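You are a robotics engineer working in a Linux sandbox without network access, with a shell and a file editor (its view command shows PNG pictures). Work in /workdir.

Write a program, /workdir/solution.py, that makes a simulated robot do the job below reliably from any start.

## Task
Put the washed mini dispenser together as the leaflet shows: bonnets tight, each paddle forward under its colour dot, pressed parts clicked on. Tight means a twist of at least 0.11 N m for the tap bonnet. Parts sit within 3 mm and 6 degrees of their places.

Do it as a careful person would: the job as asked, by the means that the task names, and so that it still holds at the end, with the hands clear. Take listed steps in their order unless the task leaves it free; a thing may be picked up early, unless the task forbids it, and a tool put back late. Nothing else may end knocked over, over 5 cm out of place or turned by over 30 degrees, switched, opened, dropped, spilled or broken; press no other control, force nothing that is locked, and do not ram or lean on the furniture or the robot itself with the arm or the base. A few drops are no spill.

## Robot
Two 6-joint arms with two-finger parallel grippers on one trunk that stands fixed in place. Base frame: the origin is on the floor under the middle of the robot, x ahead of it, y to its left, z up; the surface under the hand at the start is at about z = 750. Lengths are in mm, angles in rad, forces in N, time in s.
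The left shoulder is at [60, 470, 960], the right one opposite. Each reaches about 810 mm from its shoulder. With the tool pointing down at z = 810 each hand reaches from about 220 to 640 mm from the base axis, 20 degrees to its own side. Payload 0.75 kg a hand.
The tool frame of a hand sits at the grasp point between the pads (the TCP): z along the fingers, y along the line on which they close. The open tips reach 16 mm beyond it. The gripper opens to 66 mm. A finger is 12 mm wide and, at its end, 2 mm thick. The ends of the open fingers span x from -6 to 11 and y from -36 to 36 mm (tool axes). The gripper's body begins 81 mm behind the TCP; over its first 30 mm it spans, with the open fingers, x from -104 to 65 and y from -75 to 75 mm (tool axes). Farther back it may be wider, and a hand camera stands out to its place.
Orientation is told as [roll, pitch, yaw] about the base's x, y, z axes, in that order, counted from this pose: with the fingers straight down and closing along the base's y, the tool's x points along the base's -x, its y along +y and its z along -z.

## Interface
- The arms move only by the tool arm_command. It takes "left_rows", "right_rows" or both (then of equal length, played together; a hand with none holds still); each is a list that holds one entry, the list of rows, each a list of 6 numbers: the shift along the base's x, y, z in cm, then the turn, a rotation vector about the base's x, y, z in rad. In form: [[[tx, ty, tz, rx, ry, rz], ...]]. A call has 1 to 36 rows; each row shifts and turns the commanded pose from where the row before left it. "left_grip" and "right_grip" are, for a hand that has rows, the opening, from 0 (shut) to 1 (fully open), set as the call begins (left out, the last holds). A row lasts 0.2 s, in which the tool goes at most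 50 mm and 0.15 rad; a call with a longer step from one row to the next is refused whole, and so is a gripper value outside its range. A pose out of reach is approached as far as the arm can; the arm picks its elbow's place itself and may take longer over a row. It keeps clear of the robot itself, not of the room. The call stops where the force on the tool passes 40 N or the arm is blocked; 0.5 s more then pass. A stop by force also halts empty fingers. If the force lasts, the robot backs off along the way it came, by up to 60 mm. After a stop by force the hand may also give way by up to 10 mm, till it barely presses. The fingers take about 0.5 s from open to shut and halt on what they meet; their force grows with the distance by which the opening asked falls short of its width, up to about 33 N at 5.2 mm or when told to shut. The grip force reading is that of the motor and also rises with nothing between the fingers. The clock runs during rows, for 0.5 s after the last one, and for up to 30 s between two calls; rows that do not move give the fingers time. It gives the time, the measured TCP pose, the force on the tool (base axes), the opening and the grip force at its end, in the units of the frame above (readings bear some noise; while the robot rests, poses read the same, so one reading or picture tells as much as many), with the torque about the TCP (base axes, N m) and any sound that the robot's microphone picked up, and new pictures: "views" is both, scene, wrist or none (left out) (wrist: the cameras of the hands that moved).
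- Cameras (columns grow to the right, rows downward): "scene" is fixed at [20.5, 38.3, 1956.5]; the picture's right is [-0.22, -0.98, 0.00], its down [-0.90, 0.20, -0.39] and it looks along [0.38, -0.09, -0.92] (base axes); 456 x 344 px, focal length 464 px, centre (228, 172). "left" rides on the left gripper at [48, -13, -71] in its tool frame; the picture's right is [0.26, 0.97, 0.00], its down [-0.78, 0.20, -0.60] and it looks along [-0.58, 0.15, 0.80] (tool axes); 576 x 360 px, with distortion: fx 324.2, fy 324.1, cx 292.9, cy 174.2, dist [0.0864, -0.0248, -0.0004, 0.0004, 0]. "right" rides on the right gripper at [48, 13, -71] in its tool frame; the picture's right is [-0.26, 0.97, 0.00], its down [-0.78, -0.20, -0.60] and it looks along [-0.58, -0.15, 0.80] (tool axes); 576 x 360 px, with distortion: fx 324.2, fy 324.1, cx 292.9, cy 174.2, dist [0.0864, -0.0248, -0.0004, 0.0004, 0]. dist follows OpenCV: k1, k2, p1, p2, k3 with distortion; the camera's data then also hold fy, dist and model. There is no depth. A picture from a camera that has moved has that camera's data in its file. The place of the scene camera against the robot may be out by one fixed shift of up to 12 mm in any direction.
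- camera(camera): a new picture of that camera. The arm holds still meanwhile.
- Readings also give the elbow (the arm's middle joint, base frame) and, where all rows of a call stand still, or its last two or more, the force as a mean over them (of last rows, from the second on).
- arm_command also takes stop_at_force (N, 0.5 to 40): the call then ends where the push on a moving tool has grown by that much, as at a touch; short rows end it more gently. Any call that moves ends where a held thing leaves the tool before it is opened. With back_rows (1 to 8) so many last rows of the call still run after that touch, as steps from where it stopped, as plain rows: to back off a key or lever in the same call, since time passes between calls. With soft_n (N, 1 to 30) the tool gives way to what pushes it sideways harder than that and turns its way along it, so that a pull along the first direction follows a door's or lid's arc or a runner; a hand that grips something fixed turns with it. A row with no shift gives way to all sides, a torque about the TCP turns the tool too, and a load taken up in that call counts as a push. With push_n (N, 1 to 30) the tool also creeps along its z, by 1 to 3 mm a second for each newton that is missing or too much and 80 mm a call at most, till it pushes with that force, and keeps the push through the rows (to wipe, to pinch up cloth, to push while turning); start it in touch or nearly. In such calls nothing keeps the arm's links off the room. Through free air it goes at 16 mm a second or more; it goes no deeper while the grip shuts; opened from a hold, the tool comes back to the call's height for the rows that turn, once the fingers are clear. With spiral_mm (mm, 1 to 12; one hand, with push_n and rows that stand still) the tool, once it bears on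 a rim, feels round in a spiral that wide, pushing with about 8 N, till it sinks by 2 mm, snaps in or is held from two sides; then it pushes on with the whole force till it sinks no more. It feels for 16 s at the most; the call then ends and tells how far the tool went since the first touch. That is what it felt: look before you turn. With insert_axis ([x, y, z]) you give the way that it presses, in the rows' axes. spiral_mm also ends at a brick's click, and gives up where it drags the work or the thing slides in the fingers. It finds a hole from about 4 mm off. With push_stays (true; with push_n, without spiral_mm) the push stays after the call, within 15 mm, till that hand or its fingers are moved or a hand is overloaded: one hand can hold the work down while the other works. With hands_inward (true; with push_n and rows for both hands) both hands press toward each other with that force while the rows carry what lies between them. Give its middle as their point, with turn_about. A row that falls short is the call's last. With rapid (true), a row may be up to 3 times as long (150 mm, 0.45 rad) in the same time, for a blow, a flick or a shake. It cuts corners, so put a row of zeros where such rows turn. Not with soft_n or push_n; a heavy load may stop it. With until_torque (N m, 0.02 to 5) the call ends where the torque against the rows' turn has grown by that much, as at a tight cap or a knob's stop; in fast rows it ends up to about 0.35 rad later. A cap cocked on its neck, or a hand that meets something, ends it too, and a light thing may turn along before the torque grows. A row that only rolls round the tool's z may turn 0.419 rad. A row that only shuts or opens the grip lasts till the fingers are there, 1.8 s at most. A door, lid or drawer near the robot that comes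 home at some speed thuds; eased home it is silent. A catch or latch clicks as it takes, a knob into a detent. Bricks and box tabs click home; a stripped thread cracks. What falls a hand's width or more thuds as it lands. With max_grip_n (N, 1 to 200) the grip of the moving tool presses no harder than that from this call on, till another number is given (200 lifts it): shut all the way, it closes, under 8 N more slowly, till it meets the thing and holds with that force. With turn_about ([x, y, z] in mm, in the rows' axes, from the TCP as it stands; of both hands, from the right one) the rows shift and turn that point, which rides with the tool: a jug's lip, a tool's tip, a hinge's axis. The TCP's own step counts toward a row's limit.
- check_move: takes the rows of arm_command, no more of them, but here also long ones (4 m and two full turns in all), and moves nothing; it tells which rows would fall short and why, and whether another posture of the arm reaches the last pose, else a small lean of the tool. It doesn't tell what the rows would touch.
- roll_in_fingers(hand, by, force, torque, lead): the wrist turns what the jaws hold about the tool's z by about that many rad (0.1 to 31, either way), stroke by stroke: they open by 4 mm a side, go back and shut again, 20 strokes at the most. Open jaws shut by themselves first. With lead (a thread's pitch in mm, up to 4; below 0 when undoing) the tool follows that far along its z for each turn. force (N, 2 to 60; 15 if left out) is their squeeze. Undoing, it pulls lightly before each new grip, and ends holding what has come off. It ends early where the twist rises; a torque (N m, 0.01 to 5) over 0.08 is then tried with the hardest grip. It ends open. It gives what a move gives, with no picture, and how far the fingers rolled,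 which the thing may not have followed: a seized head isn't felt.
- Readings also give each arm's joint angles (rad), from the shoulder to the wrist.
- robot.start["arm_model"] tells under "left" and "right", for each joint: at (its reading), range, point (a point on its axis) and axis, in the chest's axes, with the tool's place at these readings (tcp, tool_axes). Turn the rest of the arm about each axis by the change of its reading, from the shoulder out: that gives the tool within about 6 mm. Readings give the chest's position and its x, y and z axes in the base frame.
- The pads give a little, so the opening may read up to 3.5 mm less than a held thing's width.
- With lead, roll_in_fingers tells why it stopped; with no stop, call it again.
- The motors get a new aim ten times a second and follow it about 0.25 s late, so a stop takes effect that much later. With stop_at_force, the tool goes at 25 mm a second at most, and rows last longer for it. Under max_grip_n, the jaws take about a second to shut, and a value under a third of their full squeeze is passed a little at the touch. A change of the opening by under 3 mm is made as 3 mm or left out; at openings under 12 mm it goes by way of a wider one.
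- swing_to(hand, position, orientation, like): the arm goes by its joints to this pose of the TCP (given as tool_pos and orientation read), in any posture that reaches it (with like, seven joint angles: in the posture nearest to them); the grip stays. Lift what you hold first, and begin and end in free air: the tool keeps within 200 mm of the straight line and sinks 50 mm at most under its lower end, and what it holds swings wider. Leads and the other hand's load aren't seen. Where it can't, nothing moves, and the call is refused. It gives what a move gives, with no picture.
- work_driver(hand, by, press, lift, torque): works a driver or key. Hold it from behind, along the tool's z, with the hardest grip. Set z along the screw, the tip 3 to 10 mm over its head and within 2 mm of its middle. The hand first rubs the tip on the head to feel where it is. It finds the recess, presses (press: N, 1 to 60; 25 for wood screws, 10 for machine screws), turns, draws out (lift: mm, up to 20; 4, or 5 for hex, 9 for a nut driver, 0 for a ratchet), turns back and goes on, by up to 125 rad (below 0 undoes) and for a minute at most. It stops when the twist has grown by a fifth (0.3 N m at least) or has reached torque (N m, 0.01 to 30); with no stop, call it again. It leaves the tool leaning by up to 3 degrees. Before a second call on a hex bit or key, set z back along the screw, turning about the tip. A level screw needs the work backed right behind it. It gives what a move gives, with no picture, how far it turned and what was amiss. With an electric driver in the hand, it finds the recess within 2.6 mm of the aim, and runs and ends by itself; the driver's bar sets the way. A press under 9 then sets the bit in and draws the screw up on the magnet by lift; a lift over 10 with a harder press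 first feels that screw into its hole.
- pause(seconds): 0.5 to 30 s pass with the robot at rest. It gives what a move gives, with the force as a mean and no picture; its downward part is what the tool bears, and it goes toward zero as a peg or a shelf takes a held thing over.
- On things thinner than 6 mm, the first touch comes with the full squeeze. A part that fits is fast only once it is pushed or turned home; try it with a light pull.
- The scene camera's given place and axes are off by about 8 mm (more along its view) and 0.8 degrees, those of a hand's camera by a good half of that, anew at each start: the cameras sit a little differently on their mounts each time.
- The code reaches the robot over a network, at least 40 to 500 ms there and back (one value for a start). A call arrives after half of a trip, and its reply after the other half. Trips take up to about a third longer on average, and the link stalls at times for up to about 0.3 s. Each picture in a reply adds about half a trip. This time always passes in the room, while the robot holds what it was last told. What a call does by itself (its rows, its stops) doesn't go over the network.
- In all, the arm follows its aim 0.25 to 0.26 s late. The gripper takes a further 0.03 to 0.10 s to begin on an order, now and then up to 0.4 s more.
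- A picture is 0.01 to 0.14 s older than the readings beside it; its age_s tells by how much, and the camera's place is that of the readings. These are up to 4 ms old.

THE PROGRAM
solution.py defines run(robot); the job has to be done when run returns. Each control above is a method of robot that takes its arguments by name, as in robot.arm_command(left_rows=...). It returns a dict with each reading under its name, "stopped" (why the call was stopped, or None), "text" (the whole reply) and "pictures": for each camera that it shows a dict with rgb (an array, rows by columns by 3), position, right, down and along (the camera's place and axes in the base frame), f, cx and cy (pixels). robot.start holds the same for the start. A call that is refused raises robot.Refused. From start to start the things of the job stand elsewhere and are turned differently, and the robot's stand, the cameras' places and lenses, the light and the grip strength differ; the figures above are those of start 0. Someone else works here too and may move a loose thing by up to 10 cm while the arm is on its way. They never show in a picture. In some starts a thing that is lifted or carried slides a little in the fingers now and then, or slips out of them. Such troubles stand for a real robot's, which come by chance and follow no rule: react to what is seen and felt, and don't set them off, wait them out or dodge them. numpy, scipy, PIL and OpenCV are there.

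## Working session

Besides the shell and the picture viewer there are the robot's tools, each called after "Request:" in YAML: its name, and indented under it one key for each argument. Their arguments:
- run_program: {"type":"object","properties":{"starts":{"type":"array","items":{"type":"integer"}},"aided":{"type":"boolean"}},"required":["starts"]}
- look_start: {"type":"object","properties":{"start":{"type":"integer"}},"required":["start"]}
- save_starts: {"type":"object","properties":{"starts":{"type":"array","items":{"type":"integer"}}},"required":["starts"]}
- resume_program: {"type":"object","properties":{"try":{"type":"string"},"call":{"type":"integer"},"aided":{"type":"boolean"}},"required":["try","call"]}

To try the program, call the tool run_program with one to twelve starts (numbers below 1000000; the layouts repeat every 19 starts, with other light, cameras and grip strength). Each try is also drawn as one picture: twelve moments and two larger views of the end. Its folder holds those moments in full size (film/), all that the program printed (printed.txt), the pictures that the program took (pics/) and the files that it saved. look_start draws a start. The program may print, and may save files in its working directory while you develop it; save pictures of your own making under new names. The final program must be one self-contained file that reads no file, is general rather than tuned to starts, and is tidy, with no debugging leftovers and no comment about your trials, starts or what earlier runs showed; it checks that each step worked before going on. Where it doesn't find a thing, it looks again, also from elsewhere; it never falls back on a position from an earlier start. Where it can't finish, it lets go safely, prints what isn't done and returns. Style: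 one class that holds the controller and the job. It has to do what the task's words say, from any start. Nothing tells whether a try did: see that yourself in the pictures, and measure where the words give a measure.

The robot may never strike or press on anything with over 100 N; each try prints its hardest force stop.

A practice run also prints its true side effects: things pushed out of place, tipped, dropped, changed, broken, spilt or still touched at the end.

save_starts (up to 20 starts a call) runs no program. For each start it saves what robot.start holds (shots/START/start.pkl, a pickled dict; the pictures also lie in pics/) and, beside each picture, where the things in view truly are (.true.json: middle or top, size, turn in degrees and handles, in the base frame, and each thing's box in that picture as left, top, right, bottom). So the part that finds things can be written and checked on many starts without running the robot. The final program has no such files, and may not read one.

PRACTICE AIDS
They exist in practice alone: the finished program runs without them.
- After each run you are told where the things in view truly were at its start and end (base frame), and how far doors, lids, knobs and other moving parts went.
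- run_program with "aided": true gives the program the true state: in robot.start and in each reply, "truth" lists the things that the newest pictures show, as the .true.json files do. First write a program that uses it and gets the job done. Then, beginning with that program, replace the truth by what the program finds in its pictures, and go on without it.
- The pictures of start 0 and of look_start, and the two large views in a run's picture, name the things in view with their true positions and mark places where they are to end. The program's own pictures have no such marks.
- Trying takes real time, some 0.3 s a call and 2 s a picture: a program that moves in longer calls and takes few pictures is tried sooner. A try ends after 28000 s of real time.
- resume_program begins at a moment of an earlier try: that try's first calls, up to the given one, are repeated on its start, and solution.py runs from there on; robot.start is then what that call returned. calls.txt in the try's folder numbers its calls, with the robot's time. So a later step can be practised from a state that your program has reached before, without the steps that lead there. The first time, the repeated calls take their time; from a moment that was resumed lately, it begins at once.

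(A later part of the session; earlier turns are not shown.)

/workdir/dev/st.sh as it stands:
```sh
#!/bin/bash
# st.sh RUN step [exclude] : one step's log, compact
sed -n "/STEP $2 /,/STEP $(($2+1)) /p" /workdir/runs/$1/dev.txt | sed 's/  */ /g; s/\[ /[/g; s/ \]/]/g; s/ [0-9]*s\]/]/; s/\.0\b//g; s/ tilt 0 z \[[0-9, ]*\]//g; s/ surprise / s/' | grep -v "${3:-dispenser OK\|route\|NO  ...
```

```bash
cd /workdir; dev/st.sh 036_start143 5 'plan \|spot \|route\|dispenser OK' 230 | head -60; echo; dev/st.sh 036_start149 0 'plan \|spot \|route\|dispenser OK' 200 | head -70
```

```text
[181] STEP 5 grille
[181] relay right -inf 2.666815579217065 [-205. 20. 0.] -55
[181] take right grille 6.9 lean 0 here 3.7 there 3.2 q [1.19 0.84 1.23 -0.03 1.09 -1.03]
[183] pic 49 right grille OK share 0.86 n 421 s0.9 step [0.61 0.16 0.02 -0.06 -0.12 0.04]
[183] pic 49 right grille OK share 0.87 n 425 s0.5 step [0.61 0.16 0.03 -0.06 -0.14 0.04]
[183] pic 49 right grille OK share 0.86 n 425 s0.4 step [0.61 0.16 0.03 -0.05 -0.14 0.04]
[187] at grasp [-0.56 1.49 0.53 0.12 -0.14 0.]
[188] width 6.7 32.9
[190] pic 50 right grille OK share 0.92 n 208 s1 step [-0.09 -0.81 0.08 -0.22 0.05 -0.03]
[190] spin merit 3.248157597013299
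[192] set F [-1. -3.1 2.8] w 6.7 q3 1.23 lag [0. 21. -0. 0. -5. -2.] part [0.06 -1.17 3.75 0.12 -0.07 0.] Tz -0.02 <[252, 21, 760] yaw 35> 
[193] set F [-1. -2.5 10.7] w 6.7 q3 1.23 lag [-0. 32. 2. -0. -4. -0.] part [0.68 0.38 0.11 0.5 -0.22 0.01] Tz -0.02 <[253, 22, 757] yaw 35> 
[197] pic 51 right grille OK share 0.94 n 414 s0.7 step [-0.32 0.42 -0.44 -0.02 -0.3 0.05]
[197] take right grille 3.1 lean 28 here 2.2 there 2.4 q [1.17 0.77 1.36 -0.62 0.89 1.43]
[199] pic 52 right grille OK share 0.92 n 415 s1.8 step [0.21 -1.23 -0.31 -0.11 0.16 0.13]
[202] at grasp [1.01 0.12 -0.24 -0.19 0.24 -0.66]
[203] width 6.7 32.7
[205] pic 53 right grille OK share 0.94 n 263 s0.5 step [0.07 -0.03 0.35 0.01 -0.08 -0.08]
[205] spin merit 2.3890650131125053
[206] >> heard: thud
[206] >> stopped in row 9 (right hand): the held thing left the tool; the commanded pose is now the measured one
[209] pic 54 right pan OK share 1.00 n 207 s2.2 step [0.11 -1.4 -1.42 0.04 -0.01 0.12]
[221] pic 60 right plunger OK share 0.96 n 70 s1.3 step [-0.36 -0.03 0.95 0.43 -0.16 -0.07]
[221] pic 60 right spring OK share 0.93 n 27 s1.7 step [-0.32 -0.33 -1.27 0.39 0.06 0.08]
[223] pic 61 right bonnet OK share 0.97 n 103 s1.4 step [0.36 0.86 0.16 -0.08 0.01 -0.01]
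[223] pic 61 right red paddle OK share 0.86 n 93 s1.1 step [0.02 0.28 -0.4 -0.02 0.24 0.08]
[227] pic 63 right red paddle OK share 0.91 n 108 s1.1 step [0.53 0.17 -0.45 -0.07 0.08 -0.02]
[227] pic 63 right blue paddle OK share 0.77 n 91 s1.3 step [-0.18 -0.16 0.33 0.42 -0.55 0.05]
[229] pic 64 right spring OK share 1.00 n 31 s1 step [-0.31 -0.57 0.05 0.28 -0.17 -0.12]
[229] pic 64 right bonnet OK share 0.95 n 102 s1 step [-0.2 0.11 0.11 -0.06 -0.02 -0.06]
[235] pic 67 right plunger OK share 0.96 n 78 s0.7 step [-0.08 -0.37 0.25 0.2 -0.09 -0.07]
[235] pic 67 right spring OK share 0.94 n 33 s0.4 step [0.1 -0. 0.24 -0.23 0.05 0.03]
[235] pic 67 right bonnet OK share 0.99 n 77 s0.4 step [-0.08 -0.01 -0.02 0. 0.02 0.]
[239] pic 69 right plunger OK share 1.00 n 66 s2 step [0.55 0.57 1.33 0.16 0.01 -0.07]
[243] pic 71 right red paddle OK share 0.97 n 112 s1.5 step [-0.77 -0.38 0.5 -0.05 -0.44 -0.18]
[243] pic 71 right blue paddle OK share 0.87 n 102 s1.3 step [-0.19 0.01 0.22 -0.39 -0.63 -0.27]
[268] FAILED 5
[269] LEFT ['grille', 'plunger', 'plunger', 'spring', 'spring', 'bonnet', 'bonnet', 'red paddle', 'blue paddle']

[33] STEP 0 baffle
[33] relay left -9.041573815515589 4.913998170794073 [-180. 30. 0.] 0
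[33] take left baffle 6.4 lean 8 here 3.9 there 3.9 q [-1.15 0.71 1.4 -0.01 0.9 -0.1]
[35] pic 20 left baffle NO share 0.24 n 240 s1.3 step [0.05 1.41 0.92 -0.15 -0.11 -0.]
[35] pic 20 left baffle NO share 0.19 n 234 s1.2 step [-2.03 1.85 1.48 -0.11 -0.03 -0.03]
[35] pic 20 left baffle NO share 0.26 n 171 s2.8 step [15.74 -11.52 -12.11 0.08 0.04 0.05]
[41] pic 23 left filter OK share 0.94 n 66 s1 step [0.51 -0.22 0.78 0.1 0.14 0.14]
[41] pic 23 left baffle OK share 0.87 n 142 s0.6 step [0.05 -0.28 0.98 0.49 -0.05 -0.03]
[41] relay left -8.576981629185564 4.914035597299151 [-180. 30. 0.] 0
[41] take left baffle 6.2 lean 8 here 3.7 there 3.9 q [-1.15 0.71 1.4 -0.01 0.9 -0.1]
[43] pic 24 left baffle OK share 0.83 n 241 s2 step [0.36 -0.94 1.59 0.01 -0.18 -0.18]
[43] pic 24 left baffle OK share 0.82 n 241 s2 step [0.36 -0.95 1.55 -0.02 -0.16 -0.19]
[43] pic 24 left baffle OK share 0.83 n 241 s2 step [0.36 -0.94 1.58 0.01 -0.16 -0.2]
[47] at grasp [-0.29 0.77 0.72 0.14 0.57 0.11]
[48] width 16.4 33.1
[49] >> stopped in row 10 (left hand): the held thing left the tool; the commanded pose is now the measured one
[56] pic 28 left spike OK share 0.78 n 115 s0.5 step [-0.26 0.11 0.29 0.08 -0.09 -0.05]
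[60] pic 30 left filter OK share 0.95 n 62 s1.5 step [0.1 -1.16 0.03 0.25 0.08 -0.02]
[62] pic 31 left spike OK share 0.89 n 107 s0.9 step [-0.45 -0.34 -0.1 0.07 -0.01 0.04]
[78] pic 39 left spike OK share 0.91 n 154 s0.7 step [0.37 -0.35 0.22 0.07 0.13 0.11]
[85] pic 42 right pan OK share 0.97 n 288 s0.7 step [-0.2 -0.11 0.45 -0.01 0.01 0.03]
[85] pic 42 right grille OK share 0.88 n 513 s0.6 step [0.05 0.12 -0.13 0.03 -0.03 0.02]
[85] pic 42 right plunger OK share 0.96 n 53 s1.1 step [0.42 0.38 1.05 -0.08 0.03 0.05]
[85] pic 42 right spring OK share 0.90 n 40 s0.3 step [-0. -0.07 -0.01 0.19 -0.02 -0.02]
[87] pic 43 right plunger OK share 0.94 n 51 s0.9 step [-0.63 -0.37 0.02 0.05 -0.15 -0.06]
[87] pic 43 right plunger OK share 0.93 n 55 s0.8 step [0.22 0.15 0.37 0.1 -0. 0.03]
[87] pic 43 right spring OK share 0.78 n 27 s0.4 step [0.04 0.04 0.11 0.05 -0.01 -0.02]
[87] pic 43 right spring OK share 0.97 n 30 s0.5 step [-0.07 -0.05 0.3 0.07 -0.2 -0.17]
[87] pic 43 right bonnet OK share 0.98 n 99 s0.3 step [0. -0.07 0.2 -0.04 -0.03 -0.02]
[87] pic 43 right bonnet OK share 0.95 n 88 s0.7 step [-0.06 -0. 0.02 0.04 0.06 0.05]
[87] pic 43 right red paddle OK share 0.89 n 106 s0.6 step [0.07 0.03 -0.23 0.22 0.08 0.04]
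[89] pic 44 right pan OK share 0.83 n 240 s1.1 step [0.38 0.78 -0.36 -0.1 0.06 0.01]
[89] pic 44 right grille OK share 0.77 n 497 s0.5 step [0. -0.1 0.08 0.01 0.03 0.02]
[89] pic 44 right spring OK share 0.69 n 29 s0.5 step [0.06 -0.01 -0.15 0.05 -0.01 0.01]
[89] pic 44 right bonnet OK share 0.94 n 81 s0.6 step [-0.03 -0.07 -0.01 -0.03 0.04 0.01]
[89] pic 44 right red paddle OK share 0.94 n 95 s0.7 step [-0.07 -0.03 0.08 -0.14 -0.12 -0.08]
[89] pic 44 right blue paddle OK share 0.94 n 99 s0.4 step [0.04 -0.05 -0.2 0.27 -0.03 -0.02]
[91] pic 45 right plunger OK share 0.96 n 47 s0.8 step [-0.39 0.43 -0.18 -0.05 -0.05 -0.01]
[91] pic 45 right plunger OK share 0.94 n 49 s0.2 step [-0.05 -0. -0.1 0.02 -0.01 -0.02]
[91] pic 45 right spring OK share 0.80 n 25 s0.5 step [-0.07 0.03 -0.14 -0.05 0.05 0.03]
[91] pic 45 right spring OK share 0.81 n 27 s0.3 step [0.04 -0.1 0.31 0.27 -0.02 -0.01]
[91] pic 45 right bonnet OK share 0.95 n 86 s0.8 step [-0.05 0.15 -0.16 0.12 0.01 -0.03]
[91] pic 45 right red paddle OK share 0.93 n 101 s0.5 step [0.08 0.01 -0.08 -0.06 0.01 0.01]
[91] pic 45 right blue paddle OK share 0.86 n 109 s1.6 step [-0.35 0.16 0.2 -0.14 -0.94 -0.38]
[93] pic 46 right grille OK share 0.93 n 314 s0.9 step [0.48 -0.01 0.22 -0.07 0.01 -0.02]
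[93] pic 46 right plunger OK share 0.98 n 51 s1.1 step [-0.28 0.16 0.06 0.02 -0.04 0.01]
[93] pic 46 right plunger OK share 0.94 n 53 s0.9 step [-0.01 0.09 0.4 -0. -0.04 -0.01]
[93] pic 46 right spring OK share 0.82 n 28 s0.6 step [-0.06 0.02 -0.04 -0.09 0.05 0.02]
[93] pic 46 right spring OK share 0.94 n 31 s0.6 step [-0.08 -0.02 0.15 -0.08 -0.06 -0.07]
[93] pic 46 right bonnet OK share 0.99 n 78 s0.7 step [-0.05 0.04 0.07 0.02 -0.06 -0.05]
[93] pic 46 right bonnet OK share 0.93 n 97 s1.4 step [-0.05 0.11 0.29 -0.03 0.02 -0.]
[95] pic 47 right pan OK share 1.00 n 274 s0.7 step [0.48 -0.08 -0. -0.02 0.12 -0.]
[95] pic 47 right grille OK share 0.83 n 351 s0.8 step [-0.06 0.01 0.27 -0.04 0.05 -0.03]
[97] pic 48 right pan OK share 0.97 n 405 s1.7 step [-0.86 0.65 -0.18 0.01 -0.1 0.]
[99] pic 49 right pan OK share 0.92 n 212 s0.6 step [-0.06 0.31 -0.19 -0.01 -0. -0.05]
[99] pic 49 right grille OK share 0.87 n 516 s0.9 step [0.19 0.04 -0.15 0.03 0. 0.05]
[99] pic 49 right plunger OK share 0.93 n 67 s0.9 step [0.05 -0.09 0.14 0.25 -0.03 -0.03]
[99] pic 49 right spring OK share 0.91 n 32 s0.5 step [0.05 -0.01 0.01 -0.06 -0.07 -0.04]
[99] pic 49 right bonnet OK share 0.96 n 104 s1.2 step [-0.07 0.07 0.33 -0.16 0.04 0.]
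[101] pic 50 right pan OK share 0.99 n 312 s0.7 step [0.29 -0.27 0.14 0.03 0.04 0.01]
[103] pic 51 right plunger OK share 0.96 n 79 s1.2 step [-0.38 0.45 0.51 0.16 -0.04 -0.11]
[105] pic 52 right collar OK share 0.92 n 252 s2 step [-2.47 1.18 -0.37 -0.13 -0.26 0.1]
[107] pic 53 right blue paddle OK share 0.94 n 87 s1.6 step [-0.47 0.45 0.64 -0.35 -0.65 -0.33]
[107] FAILED 0
[108] LEFT ['baffle', 'collar', 'spike', 'filter', 'pan', 'grille', 'plunger', 'plunger', 'spring', 'spring', 'bonnet', 'bonnet', 'red paddle', 'blue paddle']
```

```bash
cd /workdir && ls && wc -l src/*.py && cat src/a_geo.py src/b_mod.py
```

```text
dev
pics
runs
shots
solution.py
src
src_ctx10
src_ctx11_before
src_ctx3
src_ctx4
src_ctx6
src_ctx7
src_ctx8
src_ctx9
src_r033
src_r036
start0
tmp
  174 src/a_geo.py
  173 src/b_mod.py
  168 src/c_vis.py
  184 src/d_est.py
  255 src/e_mov.py
  186 src/f_fnd.py
  235 src/g_hnd.py
  296 src/h_job.py
 1671 total
"""Puts the washed mini dispenser together as its leaflet shows.

Lengths are in mm, angles in rad, forces in N. A pose is a 4 x 4 matrix; a step between two poses is a shift
and a rotation vector. The hand cameras match the outlines of simple models of all things. One Kalman filter
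holds where the things are, how they sit in the fingers, and how far the arms and cameras are from their readings.
"""
from itertools import product
from types import SimpleNamespace as Record

import cv2
import numpy as np
from numpy.linalg import inv, norm
from scipy.sparse.csgraph import dijkstra
from scipy.spatial import cKDTree
from scipy.spatial.transform import Rotation

DEG = np.pi / 180
UP = np.array([0.0, 0.0, 1.0])
TABLE = 750.0
TRAY_FLOOR = 754.0


# ---------------------------------------------------------------- poses and kinematics

SHOULDER = {"left": np.array([60.0, 470.0, 960.0]), "right": np.array([60.0, -470.0, 960.0])}
UPPER_ARM, ELBOW_SET, FOREARM, HAND = np.hypot(60, 300), np.arctan2(60, 300), 300.0, 200.0
JOINT_LOW = np.array([-2.9, -1.7, 0.42, -2.9, 0.3, -2.95])
JOINT_HIGH = np.array([2.9, 1.17, 2.9, 2.9, 2.15, 2.95])
WORK_LOW, WORK_HIGH = np.array([[-2.8, -1.6, 0.53, -0.95, 0.42, -2.6], [2.8, 1.15, 2.8, 0.95, 2.13, 2.6]])  # for fine work
BENT = 0.65  # an elbow that is bent less than this is too near to its stretched posture for free moves
SLIP = np.array([2.5, 3.5, 5, 3, 3.5, 3.5]) * 1e-3  # how unevenly each joint follows its command
AIM_DOUBT = np.array([2, 2, 2, 0.006, 0.006, 0.004])
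FINE = [1, 0, 4]  # the three joints that shift the tool by a few centimetres most evenly
STIFFNESS = np.array([145, 235, 300, 80, 150, 60]) * 1e3  # N mm for each rad


def frame(position=(0, 0, 0), turn=(0, 0, 0)):
    pose = np.eye(4)
    pose[:3, :3], pose[:3, 3] = cv2.Rodrigues(np.array(turn, float))[0], position
    return pose


def spun(angle):
    return frame(turn=(0, 0, angle))


def raised(pose, height):
    return frame((0, 0, height)) @ pose


def nudged(pose, step):
    """The pose shifted, and turned about its own origin."""
    result = frame(pose[:3, 3] + step[:3], step[3:])
    result[:3, :3] = result[:3, :3] @ pose[:3, :3]
    return result


def step_to(start, end):
    return np.r_[end[:3, 3] - start[:3, 3], Rotation.from_matrix(end[:3, :3] @ start[:3, :3].T).as_rotvec()]


def carried(pose, points):
    return np.asarray(points, float) @ pose[..., :3, :3].swapaxes(-1, -2) + (
        pose[:3, 3] if pose.ndim == 2 else pose[:, None, :3, 3])


def unit(vectors):
    return vectors / (norm(vectors, axis=-1, keepdims=True) + 1e-12)


def heading(vector):
    return np.arctan2(vector[1], vector[0])


def slopes(function, at, step=1e-5):
    """Jacobian by differences."""
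    value = function(at)
    return np.stack([(function(at + change) - value) / step for change in np.eye(len(at)) * step], -1)


def forward(joints):
    """Tool poses and elbows, from the shoulder, for one row of joint angles or many."""
    q = np.atleast_2d(joints)
    elbow = Rotation.from_euler("ZY", np.c_[q[:, 0], q[:, 1] + ELBOW_SET]).apply(UPPER_ARM * UP)
    forearm = Rotation.from_euler("ZY", np.c_[q[:, 0], q[:, 1] + q[:, 2]])
    tool = np.tile(np.eye(4), (len(q), 1, 1))
    tool[:, :3, :3] = (forearm * Rotation.from_euler("ZYZ", q[:, 3:])).as_matrix()
    tool[:, :3, 3] = elbow + forearm.apply(FOREARM * UP) + HAND * tool[:, :3, 2]
    return (tool, elbow) if np.ndim(joints) == 2 else (tool[0], elbow[0])


def inverse(tools):
    """Joint angles, elbow up, for one tool pose or many; a stretched arm where they are out of reach."""
    tool = np.reshape(tools, (-1, 4, 4))
    x, y, z = (tool[:, :3, 3] - HAND * tool[:, :3, 2]).T
    bend = np.arccos(np.clip((x * x + y * y + z * z - UPPER_ARM ** 2 - FOREARM ** 2) / (2 * UPPER_ARM * FOREARM), -1, 1))
    lean = np.arctan2(np.hypot(x, y), z) - np.arctan2(FOREARM * np.sin(bend), UPPER_ARM + FOREARM * np.cos(bend))
    forearm = Rotation.from_euler("ZY", np.c_[np.arctan2(y, x), lean + bend]).as_matrix()
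    w = forearm.swapaxes(1, 2) @ tool[:, :3, :3]
    q = np.c_[np.arctan2(y, x), lean - ELBOW_SET, bend + ELBOW_SET, np.arctan2(w[:, 1, 2], w[:, 0, 2]),
              np.arccos(np.clip(w[:, 2, 2], -1, 1)), np.arctan2(w[:, 2, 1], -w[:, 2, 0])]
    return q if np.ndim(tools) == 3 else q[0]


def command(joints, trend=0.0):
    """The command that brings the joints to these angles against their weight and, turning that way, their friction."""
    fore = FOREARM * np.sin(joints[1] + joints[2])
    reach = UPPER_ARM * np.sin(joints[1] + ELBOW_SET) + fore
    sag = [0, 0.057 * reach - 3, 0.02 * fore, 0, 10 * np.sin(joints[1] + joints[2] + joints[4]), 0]
    return joints + (trend * np.array([2.6, 4.4 + 0.033 * reach, 7.8, 2.2, 3.5, 2.2]) - sag) / 1000


def tool_axes(azimuth, lean):
    """Fingers down, but leaning so that they point a little toward the azimuth; the camera trails behind."""
    return spun(azimuth) @ frame(turn=(0, np.pi - lean, 0))


# ---------------------------------------------------------------- models

def ring(radius, z, long=0.0, wide=0.0, sides=32):
    """A level circle, or a rectangle with round corners whose straight parts span +-long and +-wide."""
    angle = (np.arange(sides) + 0.5) * 2 * np.pi / sides
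    c, s = np.cos(angle), np.sin(angle)
    radius = max(radius, 0.02) * (1 + (np.pi / sides) ** 2 / 3)
    return np.c_[radius * c + long * np.sign(c), radius * s + wide * np.sign(s), np.full(sides, float(z))]


def loft(rings, pose=np.eye(4), marks=None, contour=True):
    """The skin over a run of rings: from the bottom outward, up the outside, and in again at the top.

    marks numbers the rings that show as edges (by default, those where the skin bends sharply); contour tells
    whether the solid's outline shows, too.
    """
    here = carried(pose, rings)
    along = np.roll(here, -1, 1)
    normal = unit(np.cross(along[1:] - here[:-1], here[1:] - along[:-1]))
    faces = np.concatenate([np.stack([here[:-1], along[:-1], along[1:]], 2),
                            np.stack([here[:-1], along[1:], here[1:]], 2)]).reshape(-1, 3, 3)
    rounds = np.stack([here[1:-1], along[1:-1], normal[1:], normal[:-1]], 2)
    seams = np.stack([here[:-1], here[1:], np.roll(normal, 1, 1), normal], 2)
    edges = np.concatenate([rounds, seams]).reshape(-1, 4, 3)
    sharp = (edges[:, 2] * edges[:, 3]).sum(1) < 0.8
    if marks is not None:
        sharp = np.isin(np.arange(len(edges)) // here.shape[1] + 1, marks)
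    keep = (sharp | contour) & (norm(edges[:, 1] - edges[:, 0], axis=1) > 0.05)
    area = norm(np.cross(faces[:, 1] - faces[:, 0], faces[:, 2] - faces[:, 0]), axis=1)
    return Record(faces=faces[area > 0.1], edges=edges[keep], sharp=sharp[keep])


def lathe(profile, at=(0, 0, 0), turn=(0, 0, 0), sides=32, **shown):
    """A solid of revolution, or a rounded box, from the arguments of its rings."""
    return loft([ring(*row, sides=sides) for row in profile], frame(at, turn), **shown)


def block(low, high, **shown):
    (x, y, z), middle = np.subtract(high, low) / 2, np.add(high, low) / 2
    return lathe([(0, -z), (0, -z, x, y), (0, z, x, y), (0, z)], middle, sides=4, **shown)


def surface(faces, spacing):
    """Points all over these triangles, about this far apart."""
    area = norm(np.cross(faces[:, 1] - faces[:, 0], faces[:, 2] - faces[:, 0]), axis=1) / 2
    random, count = np.random.default_rng(0), int(8 * area.sum() / spacing ** 2)
    points = np.einsum("ni,nij->nj", random.dirichlet([1, 1, 1], count),
                       faces[random.choice(len(faces), count, p=area / area.sum())])
    points = np.vstack([faces.reshape(-1, 3), points])
    return points[np.unique(np.round(points / spacing), axis=0, return_index=True)[1]]


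def model(*solids, spacing=3.0):
    shape = Record(**{key: np.concatenate([vars(solid)[key] for solid in solids]) for key in vars(solids[0])})
    shape.points = surface(shape.faces, spacing)
    shape.low, shape.high = shape.points.min(0), shape.points.max(0)
    return shape


def finger(width, side, grown=0.0):
    """One finger in the tool's frame, with the jaws this far apart."""
    tip = np.array([[-1, 0, 15.7], [8.8, 0, 15.7], [8.8, 2.1, 15.7], [-1, 2.1, 15.7]])
    root = np.array([[-29, 7.6, -62], [20, 7.6, -62], [24.5, 35.5, -62], [-29, 35.5, -62]])
    back = root - [0, 0, 19]
    rings = np.array([np.tile(back.mean(0), (4, 1)), back, root, tip, np.tile(tip.mean(0), (4, 1))])
    rings = (rings + grown * np.array([[-1, -1, 1], [1, -1, 1], [1, 1, 1], [-1, 1, 1]]) + [0, width / 2, 0]) * [1, side, 1]
    return loft(rings[:, ::side])


def finger_edges(width):
    """The edges of the fingers that stand out against the room, as a model."""
    lines = np.array([[[-1.5, 0.14, 14.3], [-17, 4.36, -28.6]], [[0.5, 0, 15.7], [7.3, 0, 15.7]],
                      [[9.1, 2.7, 14.3], [14.9, 15.1, -14.6]]]) + [0, width / 2, 0]
    lines = np.concatenate([lines, lines * [1, -1, 1]])
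    edges = np.concatenate([lines, np.tile([0.0, 0.0, -1.0], (6, 2, 1))], 1)
    return Record(faces=np.zeros((0, 3, 3)), edges=edges, sharp=np.ones(6, bool))


FACING = (0, -np.pi / 2, 0)  # turns a solid's axis toward the front of the dispenser
TANK = np.array([39.5, 0.0, 229.0])
PEG = np.array([39.5, 0.0, 164.5])
BOSS = np.array([99.0, -75.7, 238.8])
TAPS = {"red": np.array([-90.8, 48.15, 167.9]), "blue": np.array([-90.8, -48.15, 167.9])}
DOTS = {colour: np.array([-45.0, tap[1], 206.2]) for colour, tap in TAPS.items()}
SLAT = 10.93  # from one slat of the grille to the next
UNSEEN = {"marks": (), "contour": False}


def line(start, end, normal):
    """A lone edge that shows from one side."""
    return Record(faces=np.zeros((0, 3, 3)), edges=np.array([[start, end, normal, normal]], float), sharp=np.ones(1, bool))


def dispenser_model():
    """Its origin is on the table under its middle; x runs from its front to its back."""
    solids = [
        lathe([(0, 0), (24, 0, 60, 76), (24, 223, 60, 76), (17, 229, 61, 76), (61.8, 229), (61.8, 160), (54, 152),
               (6.2, 152), (6.2, PEG[2]), (0, PEG[2])], TANK * [1, 1, 0], sides=64, marks=(4,), contour=False),
        lathe([(0, -9), (4.4, -9), (4.4, 0), (0, 0)], BOSS, **UNSEEN),
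        block((-125.5, -83, 0), (-44, 83, 7), **UNSEEN), block((-60, -86, 0), (-44, 86, 30), **UNSEEN),
        line((-44.6, -69, 183.3), (-44.6, 69, 183.3), (-1, 0, 0))]
    for tap, dot in zip(TAPS.values(), DOTS.values()):
        side = np.sign(tap[1])
        solids += [
            lathe([(0, -52), (4.5, -52), (6, -39), (13.1, -35), (13.1, 0), (9.6, 0), (9.6, -18), (0, -18)], tap,
                  marks=(5,), contour=False),
            lathe([(13.12, -32), (13.12, -19.2), (13.12, -1)], tap, marks=(1,)),
            line((-44.6, side * 70.45, 120), (-44.6, side * 70.45, 182), (-1, 0, 0)),
            lathe([(0, 0), (15, 0), (15, 3), (9, 3), (9, 36), (0, 36)], (-44, tap[1], 142), FACING, **UNSEEN),
            lathe([(0, -0.3), (6.95, -0.3), (6.95, 0), (0, 0)], dot, FACING, marks=(2,), contour=False),
            block((-123, side * 79.7 - 3, 0), (-60, side * 79.7 + 3, 16), **UNSEEN)]
    return model(*solids, spacing=4.0)


def surroundings_model():
    """Room to keep out of, behind the trays: the leaflet and the wall, from where the dispenser first stands."""
    leaning = [[(115, y, 0), (300, y, 0), (300, y, 280), (285, y, 280)] for y in (-120, -620)]
    return model(loft(np.array(leaning), **UNSEEN), block((235, -120, 0), (245, 620, 450), **UNSEEN), spacing=12.0)


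def paddle_model():
    """The hub stands on the origin and the blade slopes down along -x."""
    half = np.array([(-8.3, 7.0), (-24.7, 13.8), (-41.7, 13.7), (-46, 10.6), (-47.9, 6.3)])
    rim = np.r_[half, half[::-1] * [1, -1]]
    top = np.c_[rim, 20.05 + 0.347 * rim[:, 0]]
    low = top - 3 * UP
    blade = loft(np.array([np.tile(low.mean(0), (10, 1)), low, top, np.tile(top.mean(0), (10, 1))]), marks=(2,), contour=False)
    return model(lathe([(0, 0.2), (8.9, 0.2), (8.9, 17.35), (6.5, 19.9), (0, 19.9)], marks=(3,)), blade, spacing=2.0)


def kind(shape, tint, probes, hold, width, turns=0, floor=0.0, squash=1.0, grain=1e-4):
    """A kind of part.

    tint is its colour, as the logs of red and blue over green; probes are points where that and its grain show.
    hold is the point that the fingertips pinch, and width how thick the part is there. turns tells how many times it looks the
    same in a full turn (0 for round ones), floor how high it lies over a tray, and squash how a grip flattens it.
    """
    edges = shape.edges * ([[1, squash, 1]] * 2 + [[squash, 1, squash]] * 2)
    pinched = Record(**{**vars(shape), "faces": shape.faces * [1, squash, 1], "edges": edges})
    return Record(shape=shape, pinched=pinched, tint=np.array(tint), probes=np.array(probes, float), hold=np.array(hold, float),
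                  width=width, turns=turns, floor=floor, grain=grain)


def upright(*heights):
    return [(0, 0, z) for z in heights]


KINDS = {
    "baffle": kind(
        model(lathe([(0, 17.4), (47.6, 17.4), (47.6, 19.8), (9, 19.8), (9, 34), (8, 35), (0, 35)], sides=48, marks=(3, 5)),
              lathe([(0, 0), (43, 0), (43, 17.4), (0, 17.4)], **UNSEEN)),
        (-0.5, 0.42), ring(36, 20, sides=8), (0, 0, 28.5), 18.0, floor=-1.0),
    "collar": kind(
        model(lathe([(0, 0.5), (32.5, 0.5), (58, 30), (58, 39.6), (77.8, 39.6), (77.8, 41.9), (74.6, 47.1), (59.8, 47.9),
                     (56.2, 44.3), (55.3, 31), (30.9, 4.2), (9.8, 4.2), (9.8, 21.2), (0, 21.2)], sides=48, marks=(7, 9, 10, 12))),
        (0, 0), np.r_[ring(67, 47, sides=8), upright(21)], (0, 0, 15), 19.6),
    "spike": kind(
        model(lathe([(0, 0.5), (13.5, 0.5), (13.5, 15.9), (12.2, 16.9), (8.55, 16.9), (8.55, 27), (7.45, 33), (4.8, 37.5),
                     (2.5, 39), (0, 39)], marks=(2, 3, 4)), spacing=2.0),
        (0.04, -0.15), upright(8, 15, 22, 30), (0, 0, 24), 17.1),
    "filter": kind(
        model(lathe([(0, 0.2), (10, 0.2), (10, 18.5), (8.5, 19.6), (6.55, 19.9), (0, 19.9)], marks=(4,)), spacing=2.0),
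        (-0.52, -0.46), ring(8, 3, sides=6), (0, 0, 14), 20.0),
    "pan": kind(
        model(lathe([(0, 1), (6, 1, 21.4, 67.6), (7.5, 3, 21.4, 67.6), (7.5, 23.6, 21.4, 67.6), (4.75, 23.6, 21.4, 67.6),
                     (4.75, 4, 21.4, 67.6), (0, 4)], sides=16, marks=(4,)),
              *[line((-23, side * 65.5, 18.5), (23, side * 65.5, 18.5), (0, -side, 0.1)) for side in (1, -1)]),
        (0, 0), ring(0, 15, 14, 58, sides=4).tolist() + upright(15), (27.5, 0, 15), 2.8, turns=2),
    "grille": kind(
        model(block((-20.2, -3.94, 0.75), (20.2, 3.94, 13.2), marks=(2,)),
              *[block((x - 1.85, -69.9, 0.45), (x + 1.85, 69.9, 3.55), marks=()) for x in (-22.35, 22.35)],
              *[block((-21.5, y - 3.11, 0.75), (21.5, y + 3.11, 3.42), marks=())
                for y in np.outer([-1, 1], 12.26 + SLAT * np.arange(6)).flat]),
        (-0.03, 0.05), ring(0, 3, 22, 50, sides=4).tolist() + upright(10), (-14, 0, 10), 7.4, turns=2, floor=8.0),
    "plunger": kind(
        model(lathe([(0, 1), (8.1, 1), (8.9, 2), (8.9, 13.5), (8.1, 14.3), (3, 14.3), (3, 51.3), (2.3, 52), (0, 52)], marks=(5,)),
              spacing=2.0),
        (0.11, -0.42), upright(2, 4, 6), (0, 0, 42), 6.0, squash=0.7),
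    "spring": kind(
        model(lathe([(0, 1.3), (6.05, 1.3), (6.05, 16.7), (4.7, 16.7), (4.7, 2), (0, 2)], marks=()), spacing=2.0),
        (-0.07, -0.02), np.r_[ring(4, 4, sides=4), ring(4, 13, sides=4)], (0, 0, 13), 13.0, grain=0.09),
    "bonnet": kind(
        model(lathe([(0, 0.4), (16.5, 0.4), (16.5, 24.7), (15.3, 26), (3.8, 26), (3.8, 10), (0, 10)], marks=(2, 4)), spacing=2.0),
        (0, 0), np.r_[ring(10, 26, sides=4), upright(5)], (0, 0, 17), 33.0),
    "red paddle": kind(paddle_model(), (0.8, 0.09), [(0, 0, 15), (-20, 0, 13), (-40, 7, 7), (-40, -7, 7)], (0, 0, 13.5), 17.8, 1),
    "blue paddle": kind(paddle_model(), (-0.36, 0.52), [(0, 0, 15), (-20, 0, 13), (-40, 7, 7), (-40, -7, 7)], (0, 0, 13.5), 17.8, 1),
}


PINCH = np.array([3.5, 0.0, 13.0])  # where the fingertips meet a part, in the tool's frame
HUB = np.array([3.0, 0.0, 13.0])  # the same for a part that they turn
HEEL, TOE = np.array([7.0, 0.0, 15.7]), np.array([-1.0, 0.0, 15.7])  # where shut, leaning fingers press down and ahead
THREAD, PITCH = 6.0, 2.0  # how far a bonnet goes down its thread, and how far in a turn
STROKE_STEP = 8 * DEG
TIGHT = 0.14  # N m; the twist of a tight bonnet, with a margin
ASKEW = 4.5 * DEG  # how far a fitted part may be turned from its seat
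PUSHES = (6, 13, 18, 22, 26, 30)
SQUEEZE = {"spring": 8, "bonnet": 26}
PLAY = {"pan": 5 * np.eye(6)[0], "red paddle": 0.3 * np.eye(6)[5], "blue paddle": 0.3 * np.eye(6)[5]}  # how a touch may shift them
LEANS = np.array([0, 8, 15, 21, 25, 28, 31, 34, 38, 45]) * DEG


# Views of the dispenser (spot, distance, slope, swing), and spots round it where its parts lie
VIEWS = {"right": [((-30, 0, 200), 250, 55, 15), ((-70, 0, 170), 220, 30, -45), ((-70, 0, 170), 220, 45, 15),
                   ((-70, 0, 150), 230, 60, -30)],
         "left": [((-30, 0, 200), 280, 40, 0), ((-70, 0, 170), 240, 30, 35), ((-70, 0, 170), 250, 50, -10)]}
OVERVIEWS = [((-80, 0, 90), 270, 35, -20), ((-10, 0, 200), 260, 55, 10)]
SPOTS = {"right": [(20, -290, 10), (-110, -260, 10), (-110, -380, 10), (-170, -260, 10), (-110, -220, 10), (50, -380, 10),
                   (50, -220, 10), (-30, -260, 10), (10, -380, 10), (-170, -60, 0), (-170, 50, 0), (-60, -480, 0)],
         "left": [(-100, 270, 10), (-60, 390, 10), (50, 420, 10), (50, 270, 10), (-130, 400, 10), (-30, 260, 10),
                  (-140, 340, 10), (50, 220, 10), (120, 330, 10), (-30, 500, 0), (-30, 180, 0), (-180, 200, 0)]}
TRAYS = model(block((-200, 143, 0), (110, 450, 12)), block((-205, -440, 0), (105, -128, 12)), spacing=6.0).points
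TANK_REACH = 640.0  # how far from its shoulder the hand can work down in the tank


def opening(part):
    """How wide the fingers go down round a part."""
    return max(part.kind.width + 15, 24)


def hand_points(width):
    """Points on the fingers and on the rest of the hand, in the tool's frame."""
    fingers = FINGER_POINTS + [0, width / 2, 0]
    return np.vstack([fingers, fingers * [1, -1, 1], PALM_POINTS])


FINGER_POINTS = np.vstack([surface(finger(0, 1).faces, 7.0), [p for p in surface(finger(0, 1).faces, 3.0) if p[2] > -8]])
PALM_POINTS = model(block((-20, -75, -108), (28, 75, -81)), block((-104, -25, -140), (-20, 25, -84)),
                    block((-35, -28, -215), (25, 28, -108)), spacing=10.0).points
CAMERA_POINTS = model(block((-8, -8, -17), (8, 8, 0)), spacing=6.0).points
```

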